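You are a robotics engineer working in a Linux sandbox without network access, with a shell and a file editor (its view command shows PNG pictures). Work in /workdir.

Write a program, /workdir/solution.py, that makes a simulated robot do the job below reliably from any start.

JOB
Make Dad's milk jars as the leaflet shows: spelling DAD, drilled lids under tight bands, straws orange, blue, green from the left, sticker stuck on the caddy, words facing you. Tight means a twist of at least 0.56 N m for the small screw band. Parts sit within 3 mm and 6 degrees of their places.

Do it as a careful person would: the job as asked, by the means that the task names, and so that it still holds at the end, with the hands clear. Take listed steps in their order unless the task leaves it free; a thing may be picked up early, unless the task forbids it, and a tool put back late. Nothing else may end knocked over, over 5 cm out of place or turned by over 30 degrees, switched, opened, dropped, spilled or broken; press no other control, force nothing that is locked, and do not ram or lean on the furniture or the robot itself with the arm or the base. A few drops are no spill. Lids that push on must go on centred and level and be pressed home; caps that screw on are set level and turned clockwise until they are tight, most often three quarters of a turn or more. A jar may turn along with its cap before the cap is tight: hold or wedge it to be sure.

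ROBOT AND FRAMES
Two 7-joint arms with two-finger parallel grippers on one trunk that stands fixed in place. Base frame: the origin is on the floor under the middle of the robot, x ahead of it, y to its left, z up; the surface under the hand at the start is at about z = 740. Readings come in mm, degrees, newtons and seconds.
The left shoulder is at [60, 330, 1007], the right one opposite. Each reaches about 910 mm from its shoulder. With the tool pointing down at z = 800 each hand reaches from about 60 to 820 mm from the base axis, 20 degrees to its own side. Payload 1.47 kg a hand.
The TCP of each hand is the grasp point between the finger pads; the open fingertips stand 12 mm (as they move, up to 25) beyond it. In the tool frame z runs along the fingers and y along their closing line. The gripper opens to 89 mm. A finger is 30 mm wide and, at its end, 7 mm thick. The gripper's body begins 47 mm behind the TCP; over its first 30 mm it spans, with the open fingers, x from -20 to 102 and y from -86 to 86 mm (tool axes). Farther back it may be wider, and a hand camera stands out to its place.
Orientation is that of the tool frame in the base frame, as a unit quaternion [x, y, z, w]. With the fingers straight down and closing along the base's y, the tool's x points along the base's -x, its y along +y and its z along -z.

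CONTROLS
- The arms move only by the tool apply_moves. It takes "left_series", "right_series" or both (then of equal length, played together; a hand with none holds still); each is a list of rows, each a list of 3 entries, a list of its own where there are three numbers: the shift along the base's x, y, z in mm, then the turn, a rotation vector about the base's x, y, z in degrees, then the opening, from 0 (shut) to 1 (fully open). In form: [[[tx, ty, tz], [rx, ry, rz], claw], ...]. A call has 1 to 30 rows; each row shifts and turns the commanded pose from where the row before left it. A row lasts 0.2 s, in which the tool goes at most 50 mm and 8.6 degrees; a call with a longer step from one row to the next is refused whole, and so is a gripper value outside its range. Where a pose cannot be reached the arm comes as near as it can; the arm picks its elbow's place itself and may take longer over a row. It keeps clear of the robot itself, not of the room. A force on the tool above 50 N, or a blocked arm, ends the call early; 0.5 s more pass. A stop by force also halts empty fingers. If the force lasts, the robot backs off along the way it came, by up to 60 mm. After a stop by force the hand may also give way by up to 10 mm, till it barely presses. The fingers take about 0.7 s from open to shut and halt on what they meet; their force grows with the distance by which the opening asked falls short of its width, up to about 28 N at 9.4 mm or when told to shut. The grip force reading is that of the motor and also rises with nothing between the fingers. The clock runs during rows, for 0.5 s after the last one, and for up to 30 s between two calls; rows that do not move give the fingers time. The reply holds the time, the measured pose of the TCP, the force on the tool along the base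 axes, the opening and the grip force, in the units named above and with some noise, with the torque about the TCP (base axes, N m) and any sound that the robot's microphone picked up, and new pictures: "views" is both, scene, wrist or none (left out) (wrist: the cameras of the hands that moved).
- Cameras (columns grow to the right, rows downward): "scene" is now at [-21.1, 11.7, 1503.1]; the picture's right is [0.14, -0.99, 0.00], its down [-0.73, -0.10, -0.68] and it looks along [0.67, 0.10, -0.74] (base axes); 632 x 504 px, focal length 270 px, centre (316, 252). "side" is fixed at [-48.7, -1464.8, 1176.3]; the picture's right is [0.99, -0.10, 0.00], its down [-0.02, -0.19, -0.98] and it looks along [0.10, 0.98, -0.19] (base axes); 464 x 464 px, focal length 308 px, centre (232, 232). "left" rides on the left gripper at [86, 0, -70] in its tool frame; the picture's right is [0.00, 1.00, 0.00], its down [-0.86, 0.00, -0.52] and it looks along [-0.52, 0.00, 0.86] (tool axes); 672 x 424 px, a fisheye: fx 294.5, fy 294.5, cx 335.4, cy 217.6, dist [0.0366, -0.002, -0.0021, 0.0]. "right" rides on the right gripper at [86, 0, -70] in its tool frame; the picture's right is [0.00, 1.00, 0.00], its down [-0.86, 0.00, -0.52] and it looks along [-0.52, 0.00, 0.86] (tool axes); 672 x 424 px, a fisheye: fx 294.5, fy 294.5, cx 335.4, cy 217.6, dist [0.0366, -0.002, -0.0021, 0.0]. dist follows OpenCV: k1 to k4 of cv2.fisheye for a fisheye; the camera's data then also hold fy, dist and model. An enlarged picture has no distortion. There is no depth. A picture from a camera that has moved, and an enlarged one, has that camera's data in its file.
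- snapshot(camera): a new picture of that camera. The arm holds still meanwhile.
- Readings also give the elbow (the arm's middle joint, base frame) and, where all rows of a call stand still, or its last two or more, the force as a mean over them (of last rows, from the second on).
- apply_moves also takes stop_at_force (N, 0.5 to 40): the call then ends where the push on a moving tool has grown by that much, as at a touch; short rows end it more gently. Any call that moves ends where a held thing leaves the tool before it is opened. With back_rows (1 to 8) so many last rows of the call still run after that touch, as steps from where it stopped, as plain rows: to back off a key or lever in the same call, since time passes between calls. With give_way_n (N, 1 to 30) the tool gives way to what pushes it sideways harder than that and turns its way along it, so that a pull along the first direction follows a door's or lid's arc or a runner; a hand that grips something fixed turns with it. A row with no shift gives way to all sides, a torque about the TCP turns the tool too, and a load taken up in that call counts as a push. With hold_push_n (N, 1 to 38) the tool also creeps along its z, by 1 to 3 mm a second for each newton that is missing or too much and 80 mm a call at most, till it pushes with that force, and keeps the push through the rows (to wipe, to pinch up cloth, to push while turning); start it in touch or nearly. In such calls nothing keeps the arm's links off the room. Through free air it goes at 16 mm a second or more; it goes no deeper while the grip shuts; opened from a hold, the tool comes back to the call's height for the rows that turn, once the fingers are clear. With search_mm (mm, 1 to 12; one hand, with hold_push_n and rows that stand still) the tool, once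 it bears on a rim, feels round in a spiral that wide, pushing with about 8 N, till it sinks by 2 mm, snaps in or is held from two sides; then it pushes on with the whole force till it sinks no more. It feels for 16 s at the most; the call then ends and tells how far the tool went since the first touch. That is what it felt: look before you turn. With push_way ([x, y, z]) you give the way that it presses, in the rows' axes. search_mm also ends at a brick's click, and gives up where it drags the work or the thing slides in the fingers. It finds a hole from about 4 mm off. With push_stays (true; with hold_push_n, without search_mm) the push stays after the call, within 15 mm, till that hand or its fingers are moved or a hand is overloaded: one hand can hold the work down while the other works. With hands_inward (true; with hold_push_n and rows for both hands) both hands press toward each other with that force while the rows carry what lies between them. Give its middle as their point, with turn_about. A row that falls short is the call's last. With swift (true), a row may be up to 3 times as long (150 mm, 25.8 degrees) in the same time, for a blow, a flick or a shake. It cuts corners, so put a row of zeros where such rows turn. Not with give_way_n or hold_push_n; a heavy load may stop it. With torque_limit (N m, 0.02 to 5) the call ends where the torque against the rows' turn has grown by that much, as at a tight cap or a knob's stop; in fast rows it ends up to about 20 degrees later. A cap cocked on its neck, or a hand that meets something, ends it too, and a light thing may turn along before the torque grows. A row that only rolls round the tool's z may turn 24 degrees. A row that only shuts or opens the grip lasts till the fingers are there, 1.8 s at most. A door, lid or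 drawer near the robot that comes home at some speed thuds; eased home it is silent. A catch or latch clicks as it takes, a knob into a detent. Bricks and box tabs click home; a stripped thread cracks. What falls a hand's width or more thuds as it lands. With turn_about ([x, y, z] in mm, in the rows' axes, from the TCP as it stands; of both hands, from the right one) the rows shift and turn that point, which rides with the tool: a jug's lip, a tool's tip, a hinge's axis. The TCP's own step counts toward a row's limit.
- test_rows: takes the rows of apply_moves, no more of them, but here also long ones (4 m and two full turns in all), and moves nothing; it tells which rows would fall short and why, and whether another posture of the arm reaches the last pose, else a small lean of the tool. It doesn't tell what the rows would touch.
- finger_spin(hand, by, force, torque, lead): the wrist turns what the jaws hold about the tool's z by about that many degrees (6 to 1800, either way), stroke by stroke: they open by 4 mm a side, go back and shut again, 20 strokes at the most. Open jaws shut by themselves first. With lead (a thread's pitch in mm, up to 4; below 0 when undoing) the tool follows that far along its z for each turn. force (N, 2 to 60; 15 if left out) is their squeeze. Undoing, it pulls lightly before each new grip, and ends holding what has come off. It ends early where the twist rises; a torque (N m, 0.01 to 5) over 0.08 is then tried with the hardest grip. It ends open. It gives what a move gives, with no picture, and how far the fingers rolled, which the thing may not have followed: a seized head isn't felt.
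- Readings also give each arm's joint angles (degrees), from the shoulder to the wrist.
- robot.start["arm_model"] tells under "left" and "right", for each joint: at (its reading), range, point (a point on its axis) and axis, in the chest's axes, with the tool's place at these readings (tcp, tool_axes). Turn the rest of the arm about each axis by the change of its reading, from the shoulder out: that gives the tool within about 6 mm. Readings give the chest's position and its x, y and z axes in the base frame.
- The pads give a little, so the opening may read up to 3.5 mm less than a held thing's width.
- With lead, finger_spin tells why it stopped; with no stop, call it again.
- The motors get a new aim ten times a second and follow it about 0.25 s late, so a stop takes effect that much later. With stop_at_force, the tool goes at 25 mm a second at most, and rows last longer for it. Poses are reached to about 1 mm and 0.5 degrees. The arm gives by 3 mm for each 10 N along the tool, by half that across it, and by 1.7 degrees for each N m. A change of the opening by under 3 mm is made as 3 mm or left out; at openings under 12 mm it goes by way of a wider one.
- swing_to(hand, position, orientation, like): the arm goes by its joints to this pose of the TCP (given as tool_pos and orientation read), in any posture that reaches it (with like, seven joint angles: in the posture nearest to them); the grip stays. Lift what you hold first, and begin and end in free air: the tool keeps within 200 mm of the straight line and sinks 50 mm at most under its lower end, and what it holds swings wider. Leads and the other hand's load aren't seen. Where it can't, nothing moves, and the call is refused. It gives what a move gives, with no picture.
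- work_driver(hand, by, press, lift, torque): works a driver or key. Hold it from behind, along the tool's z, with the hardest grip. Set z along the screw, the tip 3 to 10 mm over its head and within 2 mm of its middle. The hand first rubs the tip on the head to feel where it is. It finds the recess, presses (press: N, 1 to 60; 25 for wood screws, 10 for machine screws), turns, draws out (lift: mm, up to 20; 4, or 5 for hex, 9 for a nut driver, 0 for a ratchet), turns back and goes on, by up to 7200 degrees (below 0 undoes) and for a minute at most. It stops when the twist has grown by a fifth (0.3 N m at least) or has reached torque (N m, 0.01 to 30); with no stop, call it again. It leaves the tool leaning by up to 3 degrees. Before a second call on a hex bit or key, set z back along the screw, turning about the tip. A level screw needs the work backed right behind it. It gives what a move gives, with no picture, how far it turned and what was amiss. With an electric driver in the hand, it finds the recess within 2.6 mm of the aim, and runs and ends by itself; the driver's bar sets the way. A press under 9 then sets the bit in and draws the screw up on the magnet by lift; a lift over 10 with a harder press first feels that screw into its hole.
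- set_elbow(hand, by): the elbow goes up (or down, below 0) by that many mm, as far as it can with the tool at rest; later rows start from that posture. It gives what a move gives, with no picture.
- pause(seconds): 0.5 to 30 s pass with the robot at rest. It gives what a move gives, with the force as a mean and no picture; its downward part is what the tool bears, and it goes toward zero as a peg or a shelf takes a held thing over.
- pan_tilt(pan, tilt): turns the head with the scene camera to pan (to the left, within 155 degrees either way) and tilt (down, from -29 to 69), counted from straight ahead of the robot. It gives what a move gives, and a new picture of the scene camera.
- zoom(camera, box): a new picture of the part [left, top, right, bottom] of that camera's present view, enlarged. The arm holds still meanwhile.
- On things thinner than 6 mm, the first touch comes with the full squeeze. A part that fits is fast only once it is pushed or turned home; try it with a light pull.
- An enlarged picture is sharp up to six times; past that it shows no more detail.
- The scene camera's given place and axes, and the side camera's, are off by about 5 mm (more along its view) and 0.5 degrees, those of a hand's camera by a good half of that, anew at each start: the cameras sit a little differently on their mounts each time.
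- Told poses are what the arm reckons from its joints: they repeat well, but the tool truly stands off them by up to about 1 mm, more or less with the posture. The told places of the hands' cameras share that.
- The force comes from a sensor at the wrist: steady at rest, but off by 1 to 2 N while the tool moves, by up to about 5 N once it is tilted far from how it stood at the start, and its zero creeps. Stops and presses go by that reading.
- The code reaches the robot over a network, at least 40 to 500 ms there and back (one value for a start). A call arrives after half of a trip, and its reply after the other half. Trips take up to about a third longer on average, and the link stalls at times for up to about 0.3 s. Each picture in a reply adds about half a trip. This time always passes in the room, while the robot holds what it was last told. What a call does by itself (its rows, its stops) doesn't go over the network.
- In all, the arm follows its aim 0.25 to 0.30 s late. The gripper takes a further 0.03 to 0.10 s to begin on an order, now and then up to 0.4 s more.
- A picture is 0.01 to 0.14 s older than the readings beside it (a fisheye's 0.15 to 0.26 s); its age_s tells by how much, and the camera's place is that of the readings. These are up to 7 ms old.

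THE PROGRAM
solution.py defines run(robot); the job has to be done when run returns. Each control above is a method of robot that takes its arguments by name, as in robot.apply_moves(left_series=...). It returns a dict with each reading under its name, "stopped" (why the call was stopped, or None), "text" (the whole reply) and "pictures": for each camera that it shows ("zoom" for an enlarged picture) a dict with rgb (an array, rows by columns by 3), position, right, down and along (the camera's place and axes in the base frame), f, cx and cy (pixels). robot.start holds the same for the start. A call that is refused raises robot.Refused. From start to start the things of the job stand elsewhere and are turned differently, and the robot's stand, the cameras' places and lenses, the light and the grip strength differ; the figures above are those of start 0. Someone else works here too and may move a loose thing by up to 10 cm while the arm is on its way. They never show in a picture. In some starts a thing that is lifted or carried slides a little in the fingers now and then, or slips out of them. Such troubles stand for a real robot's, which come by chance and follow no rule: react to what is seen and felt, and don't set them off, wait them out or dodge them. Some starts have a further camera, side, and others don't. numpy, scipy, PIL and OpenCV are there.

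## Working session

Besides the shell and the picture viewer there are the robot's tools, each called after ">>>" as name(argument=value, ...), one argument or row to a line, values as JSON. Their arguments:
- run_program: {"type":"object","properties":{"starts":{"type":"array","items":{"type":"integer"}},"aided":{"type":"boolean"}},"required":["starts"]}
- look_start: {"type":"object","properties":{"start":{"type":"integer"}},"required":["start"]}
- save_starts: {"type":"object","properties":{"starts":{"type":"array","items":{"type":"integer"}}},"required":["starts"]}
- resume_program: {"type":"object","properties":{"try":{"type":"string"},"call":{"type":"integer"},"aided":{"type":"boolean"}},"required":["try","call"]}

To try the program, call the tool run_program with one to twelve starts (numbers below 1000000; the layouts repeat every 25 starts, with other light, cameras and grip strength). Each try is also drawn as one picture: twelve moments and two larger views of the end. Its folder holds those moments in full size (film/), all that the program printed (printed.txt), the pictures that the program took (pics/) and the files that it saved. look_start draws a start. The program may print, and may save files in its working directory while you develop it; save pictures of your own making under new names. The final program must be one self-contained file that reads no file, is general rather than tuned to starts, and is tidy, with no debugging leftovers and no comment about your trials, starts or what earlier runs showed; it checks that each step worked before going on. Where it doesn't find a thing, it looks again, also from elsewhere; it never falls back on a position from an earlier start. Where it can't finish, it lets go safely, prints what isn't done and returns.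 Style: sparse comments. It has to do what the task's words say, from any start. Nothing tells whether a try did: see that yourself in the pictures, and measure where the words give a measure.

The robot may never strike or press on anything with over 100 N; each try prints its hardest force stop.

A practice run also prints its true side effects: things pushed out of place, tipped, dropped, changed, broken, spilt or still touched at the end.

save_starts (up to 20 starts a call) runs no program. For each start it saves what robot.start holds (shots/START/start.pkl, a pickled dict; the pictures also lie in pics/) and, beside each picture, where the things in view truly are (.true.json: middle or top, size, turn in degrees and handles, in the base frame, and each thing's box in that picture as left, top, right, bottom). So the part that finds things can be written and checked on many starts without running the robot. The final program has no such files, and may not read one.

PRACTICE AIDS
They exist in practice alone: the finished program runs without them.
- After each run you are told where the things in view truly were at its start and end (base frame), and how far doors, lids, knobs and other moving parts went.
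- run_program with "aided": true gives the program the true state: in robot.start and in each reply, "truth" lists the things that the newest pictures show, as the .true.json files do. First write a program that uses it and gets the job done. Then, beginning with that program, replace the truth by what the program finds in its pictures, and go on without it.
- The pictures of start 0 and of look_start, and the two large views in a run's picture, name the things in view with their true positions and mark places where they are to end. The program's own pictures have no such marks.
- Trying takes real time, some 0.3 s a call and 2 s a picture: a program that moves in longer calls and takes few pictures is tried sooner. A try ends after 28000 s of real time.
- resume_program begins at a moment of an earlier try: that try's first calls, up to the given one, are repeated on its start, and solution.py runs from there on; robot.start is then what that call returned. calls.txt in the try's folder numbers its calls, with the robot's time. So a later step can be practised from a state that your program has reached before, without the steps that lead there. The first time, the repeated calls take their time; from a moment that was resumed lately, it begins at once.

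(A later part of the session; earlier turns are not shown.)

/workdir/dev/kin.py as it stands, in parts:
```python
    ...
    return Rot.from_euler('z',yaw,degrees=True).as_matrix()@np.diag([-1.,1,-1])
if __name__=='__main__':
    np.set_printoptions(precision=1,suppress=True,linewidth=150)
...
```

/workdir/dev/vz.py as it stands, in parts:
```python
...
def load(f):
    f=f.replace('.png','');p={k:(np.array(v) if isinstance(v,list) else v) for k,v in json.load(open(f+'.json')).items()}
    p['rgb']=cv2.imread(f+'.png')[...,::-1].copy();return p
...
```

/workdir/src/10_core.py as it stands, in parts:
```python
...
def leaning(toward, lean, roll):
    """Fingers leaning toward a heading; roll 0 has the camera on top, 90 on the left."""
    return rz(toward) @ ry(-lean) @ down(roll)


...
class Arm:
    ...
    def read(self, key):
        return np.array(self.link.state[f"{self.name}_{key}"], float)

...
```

```bash
cd /workdir
cat > dev/lg.py <<'E'
import json,glob,sys,os,cv2,numpy as np
np.set_printoptions(precision=2,suppress=True,linewidth=200)
def entries(run,tag=None):
    out=[]
    if not run.startswith('/'): run='/workdir/runs/'+run
    for l in open(run+'/log.jsonl'):
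        e=json.loads(l)
        if tag is None or e['tag']==tag or (tag.endswith('*') and e['tag'].startswith(tag[:-1])):
            e['run']=run;out.append(e)
    return out
def path(e):
    off=int(open(e['run']+'/off').read()) if os.path.exists(e['run']+'/off') else 0
    return '%s/pics/%03d_%s'%(e['run'],e['n']+off,e['name'])
def pic(e):
    f=path(e);p=json.load(open(f+'.json'));p['rgb']=cv2.imread(f+'.png')[...,::-1].copy();return p
def tile(ims,out,cols=3,w=None):
    if w: ims=[cv2.resize(i,None,fx=w/i.shape[1],fy=w/i.shape[1],interpolation=cv2.INTER_AREA) for i in ims]
    H=max(i.shape[0] for i in ims);W=max(i.shape[1] for i in ims);rows=(len(ims)+cols-1)//cols
    o=np.zeros((rows*H,cols*W,3),np.uint8)
    for k,i in enumerate(ims): o[k//cols*H:k//cols*H+i.shape[0],k%cols*W:k%cols*W+i.shape[1]]=i[...,::-1] if i.ndim==3 else i[...,None]
    cv2.imwrite(out,o)
if __name__=='__main__':
    run=sys.argv[1];ims=[]
    for t in sys.argv[4:]:
        sel=None
        if ':' in t: t,sel=t.split(':');sel=[int(x) for x in sel.split(',')]
        E=entries(run,t)
        for e in (E if sel is None else [E[i] for i in sel]):
            im=pic(e)['rgb'];im=(255*(im/255.)**.75).astype(np.uint8);cv2.putText(im,'%d %s'%(e['n'],e['tag']),(5,20),0,.7,(255,255,0),2);ims.append(im)
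    tile(ims,'/workdir/pics/m.png',int(sys.argv[2]),int(sys.argv[3]))
E
ls runs/022_start10/pics | head -12 | tr '\n' ' '; python3 -c "
import sys;sys.path.insert(0,'dev')
from lg import *
print([(e['n'],e['tag']) for e in entries('022_start10')])"; python3 dev/lg.py 022_start10 4 480 sticker sticker2 sticker_left sticker_held_left sticker_held_right lay lay_head pin stuck fingers:0
```

```text
000_left.json 000_left.png 000_right.json 000_right.png 000_scene.json 000_scene.png 000_side.json 000_side.png 004_scene.json 004_scene.png 005_scene.json 005_scene.png [(3, 'head'), (4, 'world'), (5, 'survey'), (6, 'survey'), (7, 'survey'), (8, 'world'), (10, 'fingers'), (11, 'fingers_whole'), (13, 'fingers'), (14, 'fingers_whole'), (16, 'world'), (18, 'caddy'), (19, 'caddy'), (22, 'caddy_low'), (28, 'caddy_held'), (32, 'world'), (35, 'caddy_placed'), (36, 'caddy_placed'), (37, 'world'), (40, 'sticker'), (41, 'sticker'), (42, 'world'), (50, 'sticker2'), (51, 'sticker_left'), (52, 'world'), (60, 'sticker_held_left'), (61, 'sticker_held_right'), (62, 'world'), (71, 'lay'), (72, 'lay'), (73, 'lay_head'), (81, 'pin'), (107, 'stuck'), (109, 'caddy_placed'), (110, 'caddy_placed'), (112, 'jars'), (113, 'world'), (115, 'jar0'), (117, 'jar_over'), (121, 'jar_held'), (124, 'world'), (131, 'pocket'), (132, 'pocket'), (133, 'pocket_head'), (137, 'world'), (139, 'jar1'), (141, 'jar_over'), (145, 'jar_held'), (148, 'world'), (154, 'pocket'), (155, 'pocket'), (156, 'pocket_head'), (160, 'world'), (162, 'jar2'), (164, 'jar2'), (166, 'jar2'), (168, 'jar2'), (172, 'jar_over'), (176, 'jar_held'), (180, 'world'), (184, 'pocket'), (185, 'pocket'), (186, 'pocket_head'), (190, 'world'), (192, 'jars_done'), (195, 'tray'), (197, 'mouth'), (204, 'drilled'), (208, 'drilled_held'), (214, 'lid_over'), (218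, 'lid_on'), (220, 'mouth'), (227, 'drilled'), (231, 'drilled_held'), (239, 'lid_over'), (243, 'lid_on'), (245, 'mouth'), (252, 'drilled'), (256, 'drilled_held'), (264, 'lid_over'), (268, 'lid_on'), (270, 'world'), (277, 'holding'), (285, 'band'), (289, 'band_held'), (293, 'band_over'), (303, 'band_rim'), (318, 'band_on'), (324, 'band'), (328, 'band_held'), (332, 'band_over'), (346, 'band_on'), (351, 'band'), (355, 'band_held'), (359, 'band_over'), (372, 'band_on'), (378, 'world'), (379, 'bands_done'), (382, 'straws'), (385, 'straw'), (392, 'straw_over'), (393, 'straw_head'), (398, 'straw_in'), (403, 'straw'), (414, 'straw_over'), (415, 'straw_head'), (420, 'straw_in'), (423, 'straw'), (431, 'straw_over'), (432, 'straw_head'), (437, 'straw_in'), (439, 'world'), (440, 'done')]Traceback (most recent call last):
  File "/workdir/dev/lg.py", line 29, in <module>
    im=pic(e)['rgb'];im=(255*(im/255.)**.75).astype(np.uint8);cv2.putText(im,'%d %s'%(e['n'],e['tag']),(5,20),0,.7,(255,255,0),2);ims.append(im)
       ~~~^^^
  File "/workdir/dev/lg.py", line 15, in pic
    f=path(e);p=json.load(open(f+'.json'));p['rgb']=cv2.imread(f+'.png')[...,::-1].copy();return p
                          ~~~~^^^^^^^^^^^
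FileNotFoundError: [Errno 2] No such file or directory: '/workdir/runs/022_start10/pics/040_right.json'
```

View /workdir/pics/m.png

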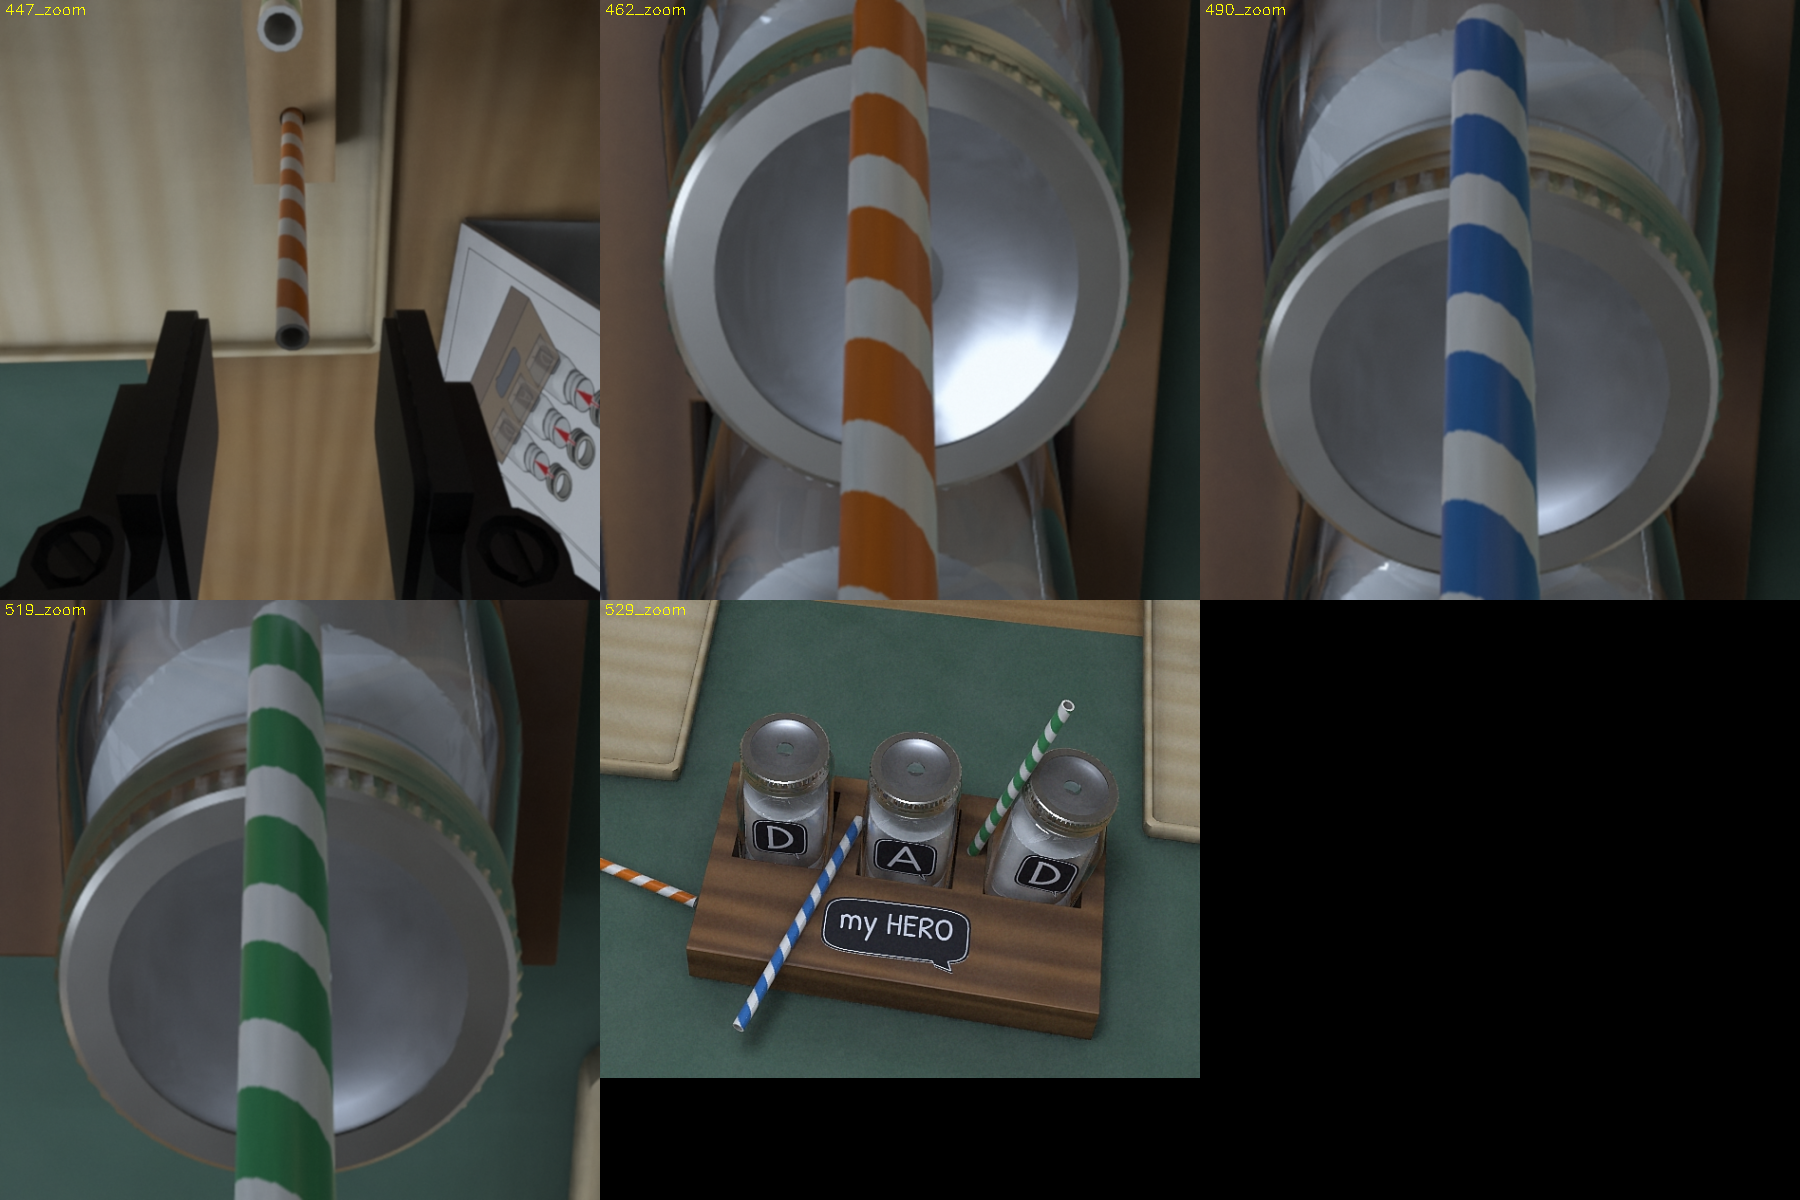

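```bash
cd /workdir; python3 - <<'E'
s=open('dev/lg.py').read()
s=s.replace("""    for l in open(run+'/log.jsonl'):
        e=json.loads(l)
""","""    L=[json.loads(l) for l in open(run+'/log.jsonl')]
    F=sorted([f[:-5] for f in glob.glob(run+'/pics/*.json') if 'true' not in f],key=lambda f:int(os.path.basename(f).split('_')[0]))[-len(L):]
    for e,f in zip(L,F):
        assert f.endswith(e['name']),(f,e['n'])
        e['path']=f
""")
i=s.index('def path');j=s.index('def pic(')
s=s[:i]+"def path(e): return e['path']\n"+s[j:]
open('dev/lg.py','w').write(s)
E
python3 dev/lg.py 022_start10 4 480 sticker sticker2 sticker_left sticker_held_left sticker_held_right lay lay_head pin stuck fingers:0; sed -n '76,90p' runs/022_start10/calls.txt
```

```text
76 113.1 s apply_moves
77 114.0 s apply_moves
78 115.3 s apply_moves
79 116.1 s apply_moves
80 117.0 s apply_moves
81 117.2 s zoom
82 118.7 s apply_moves
83 120.0 s apply_moves
84 121.4 s apply_moves
85 123.4 s apply_moves
86 125.3 s apply_moves
87 128.7 s swing_to
88 129.6 s apply_moves
89 130.4 s apply_moves
90 131.5 s apply_moves
```

View /workdir/pics/m.png

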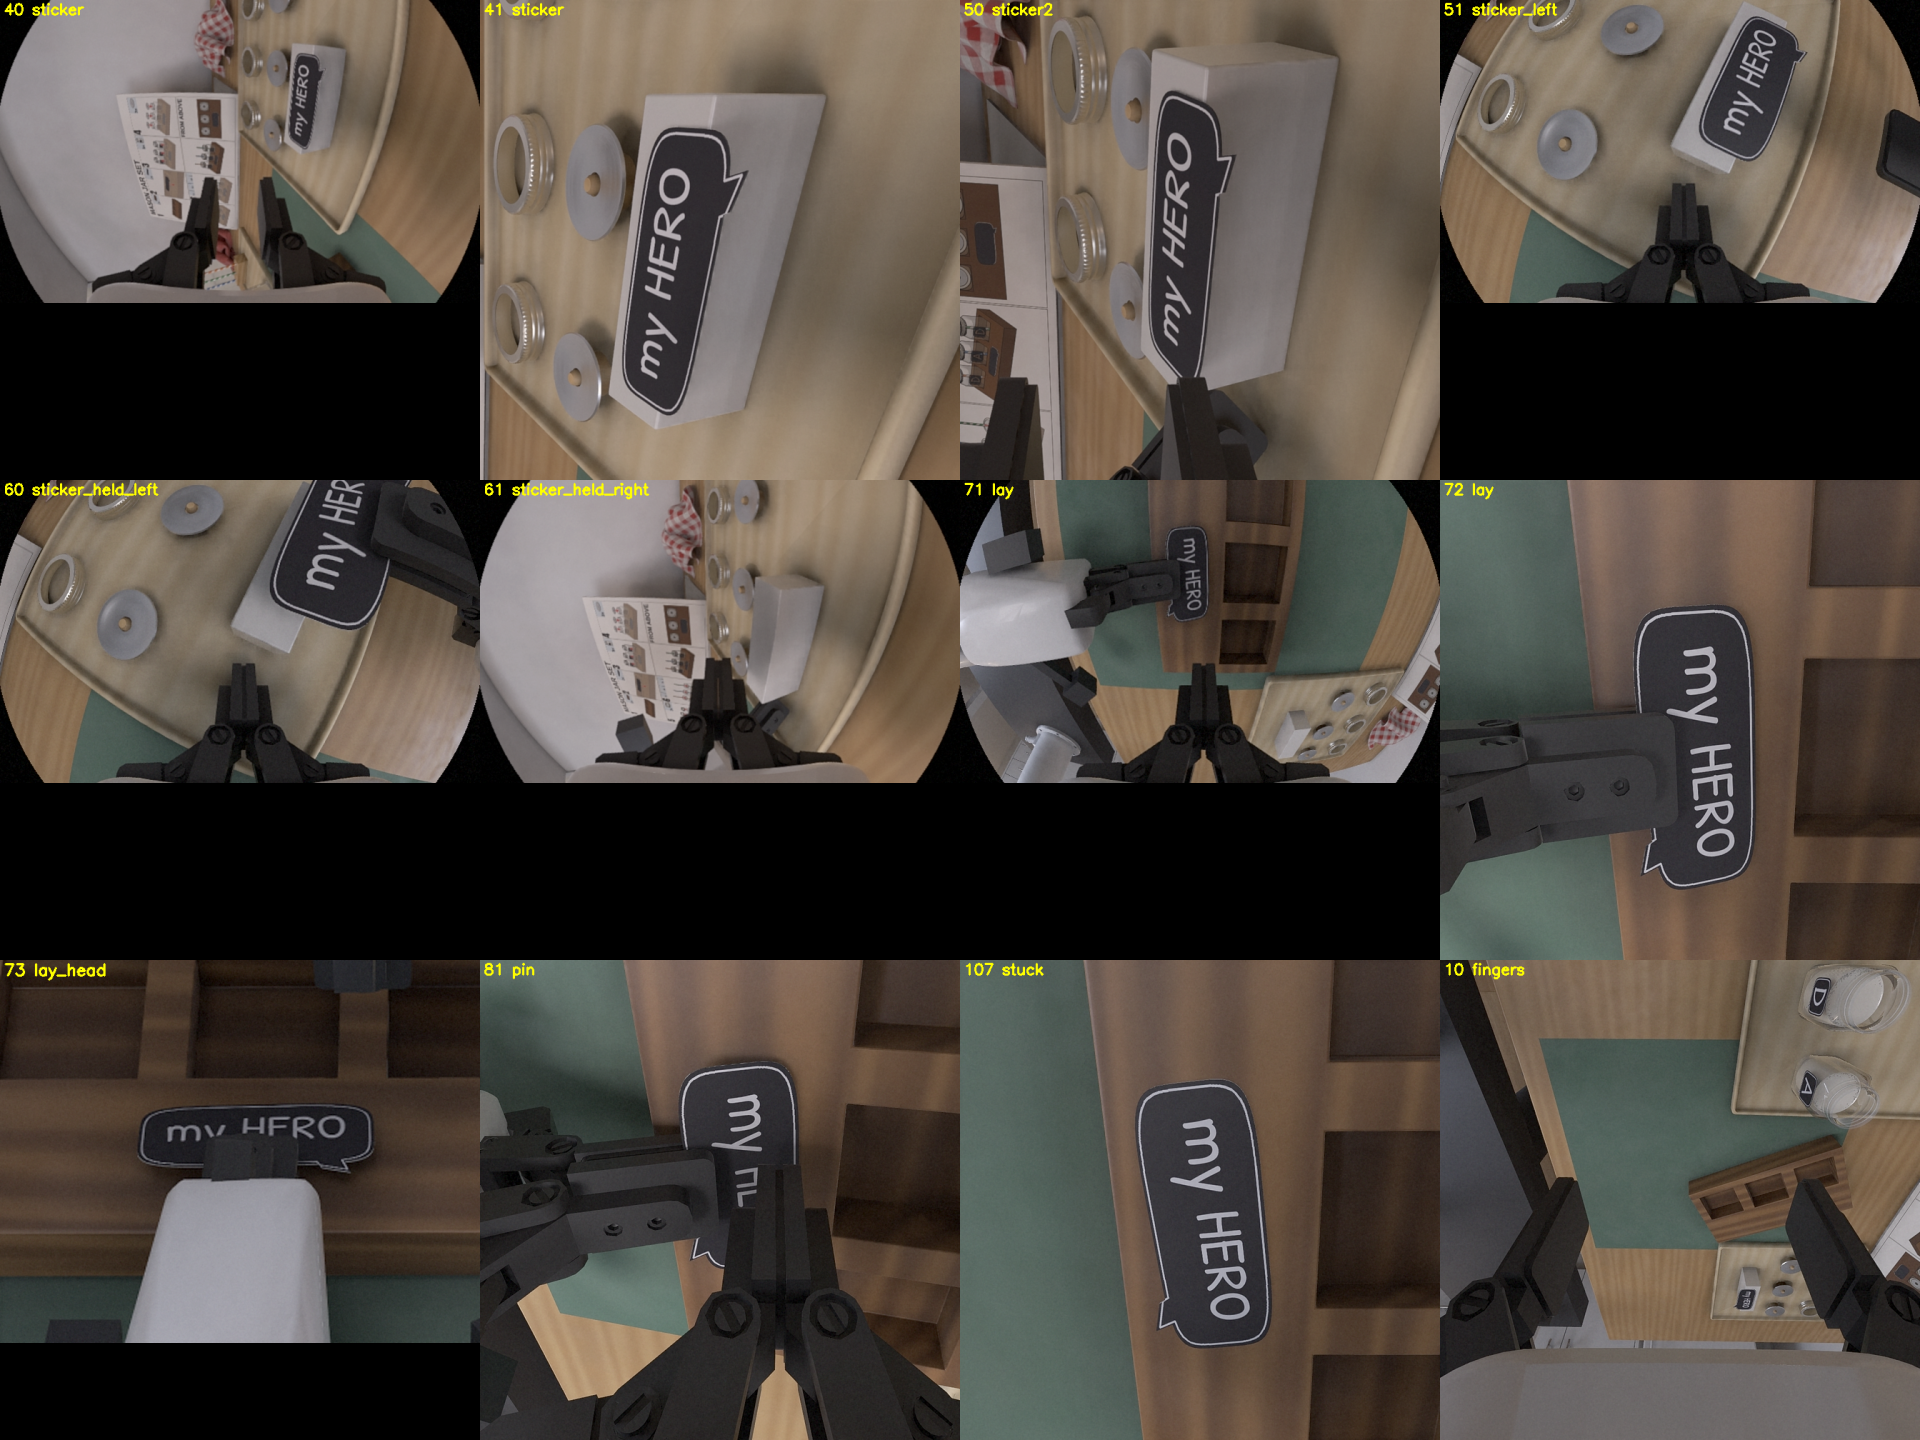

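```bash
cd /workdir; ls; cat b.sh; cat src/10_core.py; cat src/80_log.py
```

```text
__pycache__
b.sh
dev
mont.py
pics
runs
shots
solution.py
src
start0
truth.py
#!/bin/bash
cat "$@" > /workdir/solution.py; python3 -m py_compile /workdir/solution.py
"""Makes Dad's milk jars: caddy, sticker, jars, lids, bands and straws, in the leaflet's order."""
import cv2
import numpy as np
from scipy.spatial.transform import Rotation

UP = np.array([0.0, 0.0, 1.0])
FULL_GAP = 88.8
TABLE = 740.0
TRAY = 746.0


class Trouble(Exception):
    """A step did not go as it should."""


# ---------------------------------------------------------------- geometry

def rz(angle):
    return Rotation.from_euler("z", angle, degrees=True).as_matrix()


def ry(angle):
    return Rotation.from_euler("y", angle, degrees=True).as_matrix()


def wrap(angle):
    return (angle + 180.0) % 360.0 - 180.0


def way(angle):
    return rz(angle)[:, 0]


def at(point, z):
    return np.array([point[0], point[1], z], float)


def apart(a, b):
    return float(np.hypot(a[0] - b[0], a[1] - b[1]))


def down(heading):
    """Fingers straight down, the hand's camera on the side of this heading."""
    return rz(heading) @ np.diag([1.0, -1.0, -1.0])


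def leaning(toward, lean, roll):
    """Fingers leaning toward a heading; roll 0 has the camera on top, 90 on the left."""
    return rz(toward) @ ry(-lean) @ down(roll)


def tip_length(gap):
    """How far the fingertips stand beyond the TCP."""
    return np.sqrt(55.0 ** 2 - (gap / 2 - 8.935) ** 2) - 30.04


# ---------------------------------------------------------------- cameras

class View:
    """A picture with the camera that took it."""

    def __init__(self, picture):
        self.rgb = picture["rgb"]
        self.origin = np.array(picture["position"], float)
        self.axes = np.array([picture[key] for key in ("right", "down", "along")], float).T
        self.f = picture["f"]
        self.centre = np.array([picture["cx"], picture["cy"]])
        self.dist = picture["dist"] if picture.get("model") == "fisheye" else None

    def project(self, points):
        local = (np.asarray(points, float) - self.origin) @ self.axes
        flat, depth = local[..., :2], local[..., 2:]
        if self.dist is None:
            return self.centre + self.f * flat / np.maximum(depth, 1e-3)
        radius = np.linalg.norm(flat, axis=-1, keepdims=True) + 1e-9
        angle = np.arctan2(radius, depth)
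        bent = angle * (1 + sum(k * angle ** (2 * i + 2) for i, k in enumerate(self.dist)))
        return self.centre + self.f * flat * bent / radius

    def box(self, middle, radius):
        """The part of the picture that shows a ball of this radius."""
        x, y = self.project(middle)
        half = radius * self.f / np.linalg.norm(middle - self.origin)
        height, width = self.rgb.shape[:2]
        x, y = np.clip(x, 10, width - 10), np.clip(y, 10, height - 10)
        return [float(v) for v in (max(0, x - half), max(0, y - half), min(width, x + half), min(height, y + half))]


# ---------------------------------------------------------------- the robot

class Link:
    """Calls the robot and keeps its newest readings."""

    def __init__(self, robot):
        self.robot = robot
        self.state = robot.start

    def call(self, control, **arguments):
        try:
            reply = getattr(self.robot, control)(**arguments)
        except self.robot.Refused as refusal:
            raise Trouble(f"{control} was refused: {refusal}")
        if "left_tool_pos" in reply:
            self.state = reply
        return reply

    def picture(self, camera, box=None):
        if box is None:
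            return View(self.call("snapshot", camera=camera)["pictures"][camera])
        return View(self.call("zoom", camera=camera, box=box)["pictures"]["zoom"])


class Head:
    def __init__(self, link):
        self.link = link
        self.whole = View(link.call("pan_tilt", pan=0, tilt=50)["pictures"]["scene"])

    def look(self, middle, radius):
        return self.link.picture("scene", self.whole.box(middle, radius))


class Arm:
    def __init__(self, link, name):
        self.link, self.name = link, name
        self.sign = 1 if name == "left" else -1
        self.shoulder = np.array([60.0, 330.0 * self.sign, 1007.0])
        self.opening = min(self.gap, FULL_GAP)
        self.lens = View(link.robot.start["pictures"][name])
        self.lens.origin = self.rot.T @ (self.lens.origin - self.pos)
        self.lens.axes = self.rot.T @ self.lens.axes
        self.lens_error = np.zeros(3)

    def read(self, key):
        return np.array(self.link.state[f"{self.name}_{key}"], float)

    @property
    def pos(self):
        return self.read("tool_pos")

    @property
    def rot(self):
        return Rotation.from_quat(self.read("orientation")).as_matrix()

    @property
    def gap(self):
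        return float(self.read("finger_gap"))

    @property
    def heading(self):
        return float(np.degrees(np.arctan2(self.rot[1, 0], self.rot[0, 0])))

    def bearing(self, point):
        return float(np.degrees(np.arctan2(*(point - self.shoulder)[1::-1])))

    def within_reach(self, point):
        """The point, drawn toward the shoulder as far as a hand that points down needs it."""
        out = at(point - self.shoulder, 0)
        limit = 68.0 + np.sqrt(648.0 ** 2 - (point[2] - 760.0) ** 2)
        return point - out * max(0.0, 1 - limit / np.linalg.norm(out))

    def look(self, middle=None, radius=None):
        box = None if middle is None else self.lens.box(self.rot.T @ (middle - self.pos), radius)
        view = self.link.picture(self.name, box)
        view.origin += self.rot @ self.lens_error
        return view

    def play(self, shifts, turns, **options):
        """Runs rows; tells whether they were stopped."""
        rows = [[list(map(float, s)), list(map(float, t)), self.opening / FULL_GAP] for s, t in zip(shifts, turns)]
        for first in range(0, len(rows), 30):
            if self.link.call("apply_moves", **{f"{self.name}_series": rows[first:first + 30]}, **options)["stopped"]:
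                return True
        return False

    def shift(self, by=(0, 0, 0), turn=0.0, rows=1, **options):
        return self.play([np.array(by) / rows] * rows, [UP * turn / rows] * rows, **options)

    def grip(self, gap):
        self.opening = float(np.clip(gap, 0, FULL_GAP))
        self.shift()
        return self.gap

    def move(self, pos=None, rot=None, gap=None, step=45.0, **options):
        """Goes straight to a pose, easing in and out; tells whether a stop that was asked for ended the move."""
        pos = self.pos if pos is None else np.asarray(pos, float)
        rot = self.rot if rot is None else rot
        self.opening = self.opening if gap is None else gap
        change = rot @ self.rot.T
        spin = np.degrees(np.arctan2(change[1, 0] - change[0, 1], change[0, 0] + change[1, 1]))
        wrist = self.read("joint angles")[6] + self.sign * (spin - self.bearing(pos) + self.bearing(self.pos))
        if abs(spin) > 45 and abs(wrist) > 180:
            spin -= 360 * np.sign(spin)
        tilt = Rotation.from_matrix(rz(-spin) @ change).as_rotvec()
        rows = max(np.linalg.norm(pos - self.pos) / step, (abs(spin) + np.degrees(np.linalg.norm(tilt))) / 8)
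        share = np.linspace(0, 1, max(1, int(np.ceil(rows * 1.5))) + 1)
        share = share * share * (3 - 2 * share)
        path = Rotation.from_rotvec(np.outer(share, UP * np.radians(spin))) * Rotation.from_rotvec(np.outer(share, tilt))
        turns = (path[1:] * path[:-1].inv()).as_rotvec(degrees=True)
        if self.play(np.outer(np.diff(share), pos - self.pos), turns, **options):
            if "stop_at_force" in options:
                return True
            raise Trouble(f"the {self.name} hand was stopped: {self.link.state['stopped']}")
        if 3 < np.linalg.norm(pos - self.pos) < 25 and not options:
            self.shift(pos - self.pos)
        self.check_pose(pos, rot)
        return False

    def check_pose(self, pos, rot):
        if np.linalg.norm(pos - self.pos) > 6 or np.degrees(Rotation.from_matrix(rot @ self.rot.T).magnitude()) > 4:
            raise Trouble(f"the {self.name} hand did not reach {np.round(pos)}")

    def settle(self, pos, rot, within=0.6, **options):
        """Moves, then works off what the joints' friction has left."""
        self.move(pos, rot, **options)
        for _ in range(4):
            error, turn = pos - self.pos, Rotation.from_matrix(rot @ self.rot.T).as_rotvec(degrees=True)
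            if np.linalg.norm(error) < within and np.linalg.norm(turn) < 0.35:
                break
            self.play([0.7 * error], [0.7 * turn])

    def swing(self, pos, heading):
        """Goes by the joints to a pose with the fingers down, in the arm's plain posture."""
        bearing = self.bearing(pos)
        like = [-self.sign * bearing, 10.0, 0.0, 110.0, 0.0, 60.0, self.sign * wrap(heading - bearing)]
        self.link.call("swing_to", hand=self.name, position=pos.tolist(), like=like,
                       orientation=Rotation.from_matrix(down(heading)).as_quat().tolist())
        self.check_pose(pos, down(heading))

    def park(self):
        self.swing(np.array([300.0, 500.0 * self.sign, 1000.0]), 90.0 * self.sign)


# ================= DEV ONLY
import json, time, os
np.set_printoptions(precision=2, suppress=True, linewidth=200)
class Dev:
    n = 0; tag = ''; truth = []; known = {}; t0 = time.time()
_call = Link.call
def _logged(self, control, **k):
    r = _call(self, control, **k)
    Dev.n += 1
    if r.get('stopped') and 'stop_at_force' not in k: print('   #%d %s stopped: %s' % (Dev.n, control, r['stopped'][:150]))
    for l in r.get('text', '').split('\n'):
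        if any(w in l for w in ('sound', 'heard', 'thud', 'click', 'crack')): print('   #%d SOUND %s' % (Dev.n, l))
    if r.get('pictures'):
        Dev.truth = r.get('truth', [])
        s = self.state
        with open('log.jsonl', 'a') as f:
            f.write(json.dumps(dict(n=Dev.n, tag=Dev.tag, cam=k.get('camera', 'scene'), name=list(r['pictures'])[0], truth=Dev.truth, time=s['time'],
                state={k: v for k, v in s.items() if k.startswith(('left', 'right'))})) + '\n')
    return r
Link.call = _logged
def T(name, near=None, r=40):
    o = [t for t in Dev.truth if name in t['name']]
    if near is not None: o = sorted([t for t in o if apart(t['centre'], near) < r], key=lambda t: apart(t['centre'], near))
    else: o = sorted(o, key=lambda t: t['centre'][1])
    return o
def ts(t): return '%s yaw %d tilt %d z %s' % (t['centre'][:2], t['yaw'], t['tilt'], t['foot_top_z'])
def say(*a): print('#%d %ds' % (Dev.n, time.time() - Dev.t0), *a)
def sh(a, tag=''): say(tag, a.name, a.pos, 'hd %.1f' % a.heading, 'F', a.read('contact_force'), 'T', a.read('torque'), 'gap', a.gap, a.read('gripper_force'), 'q', a.read('joint angles').round().astype(int))
```

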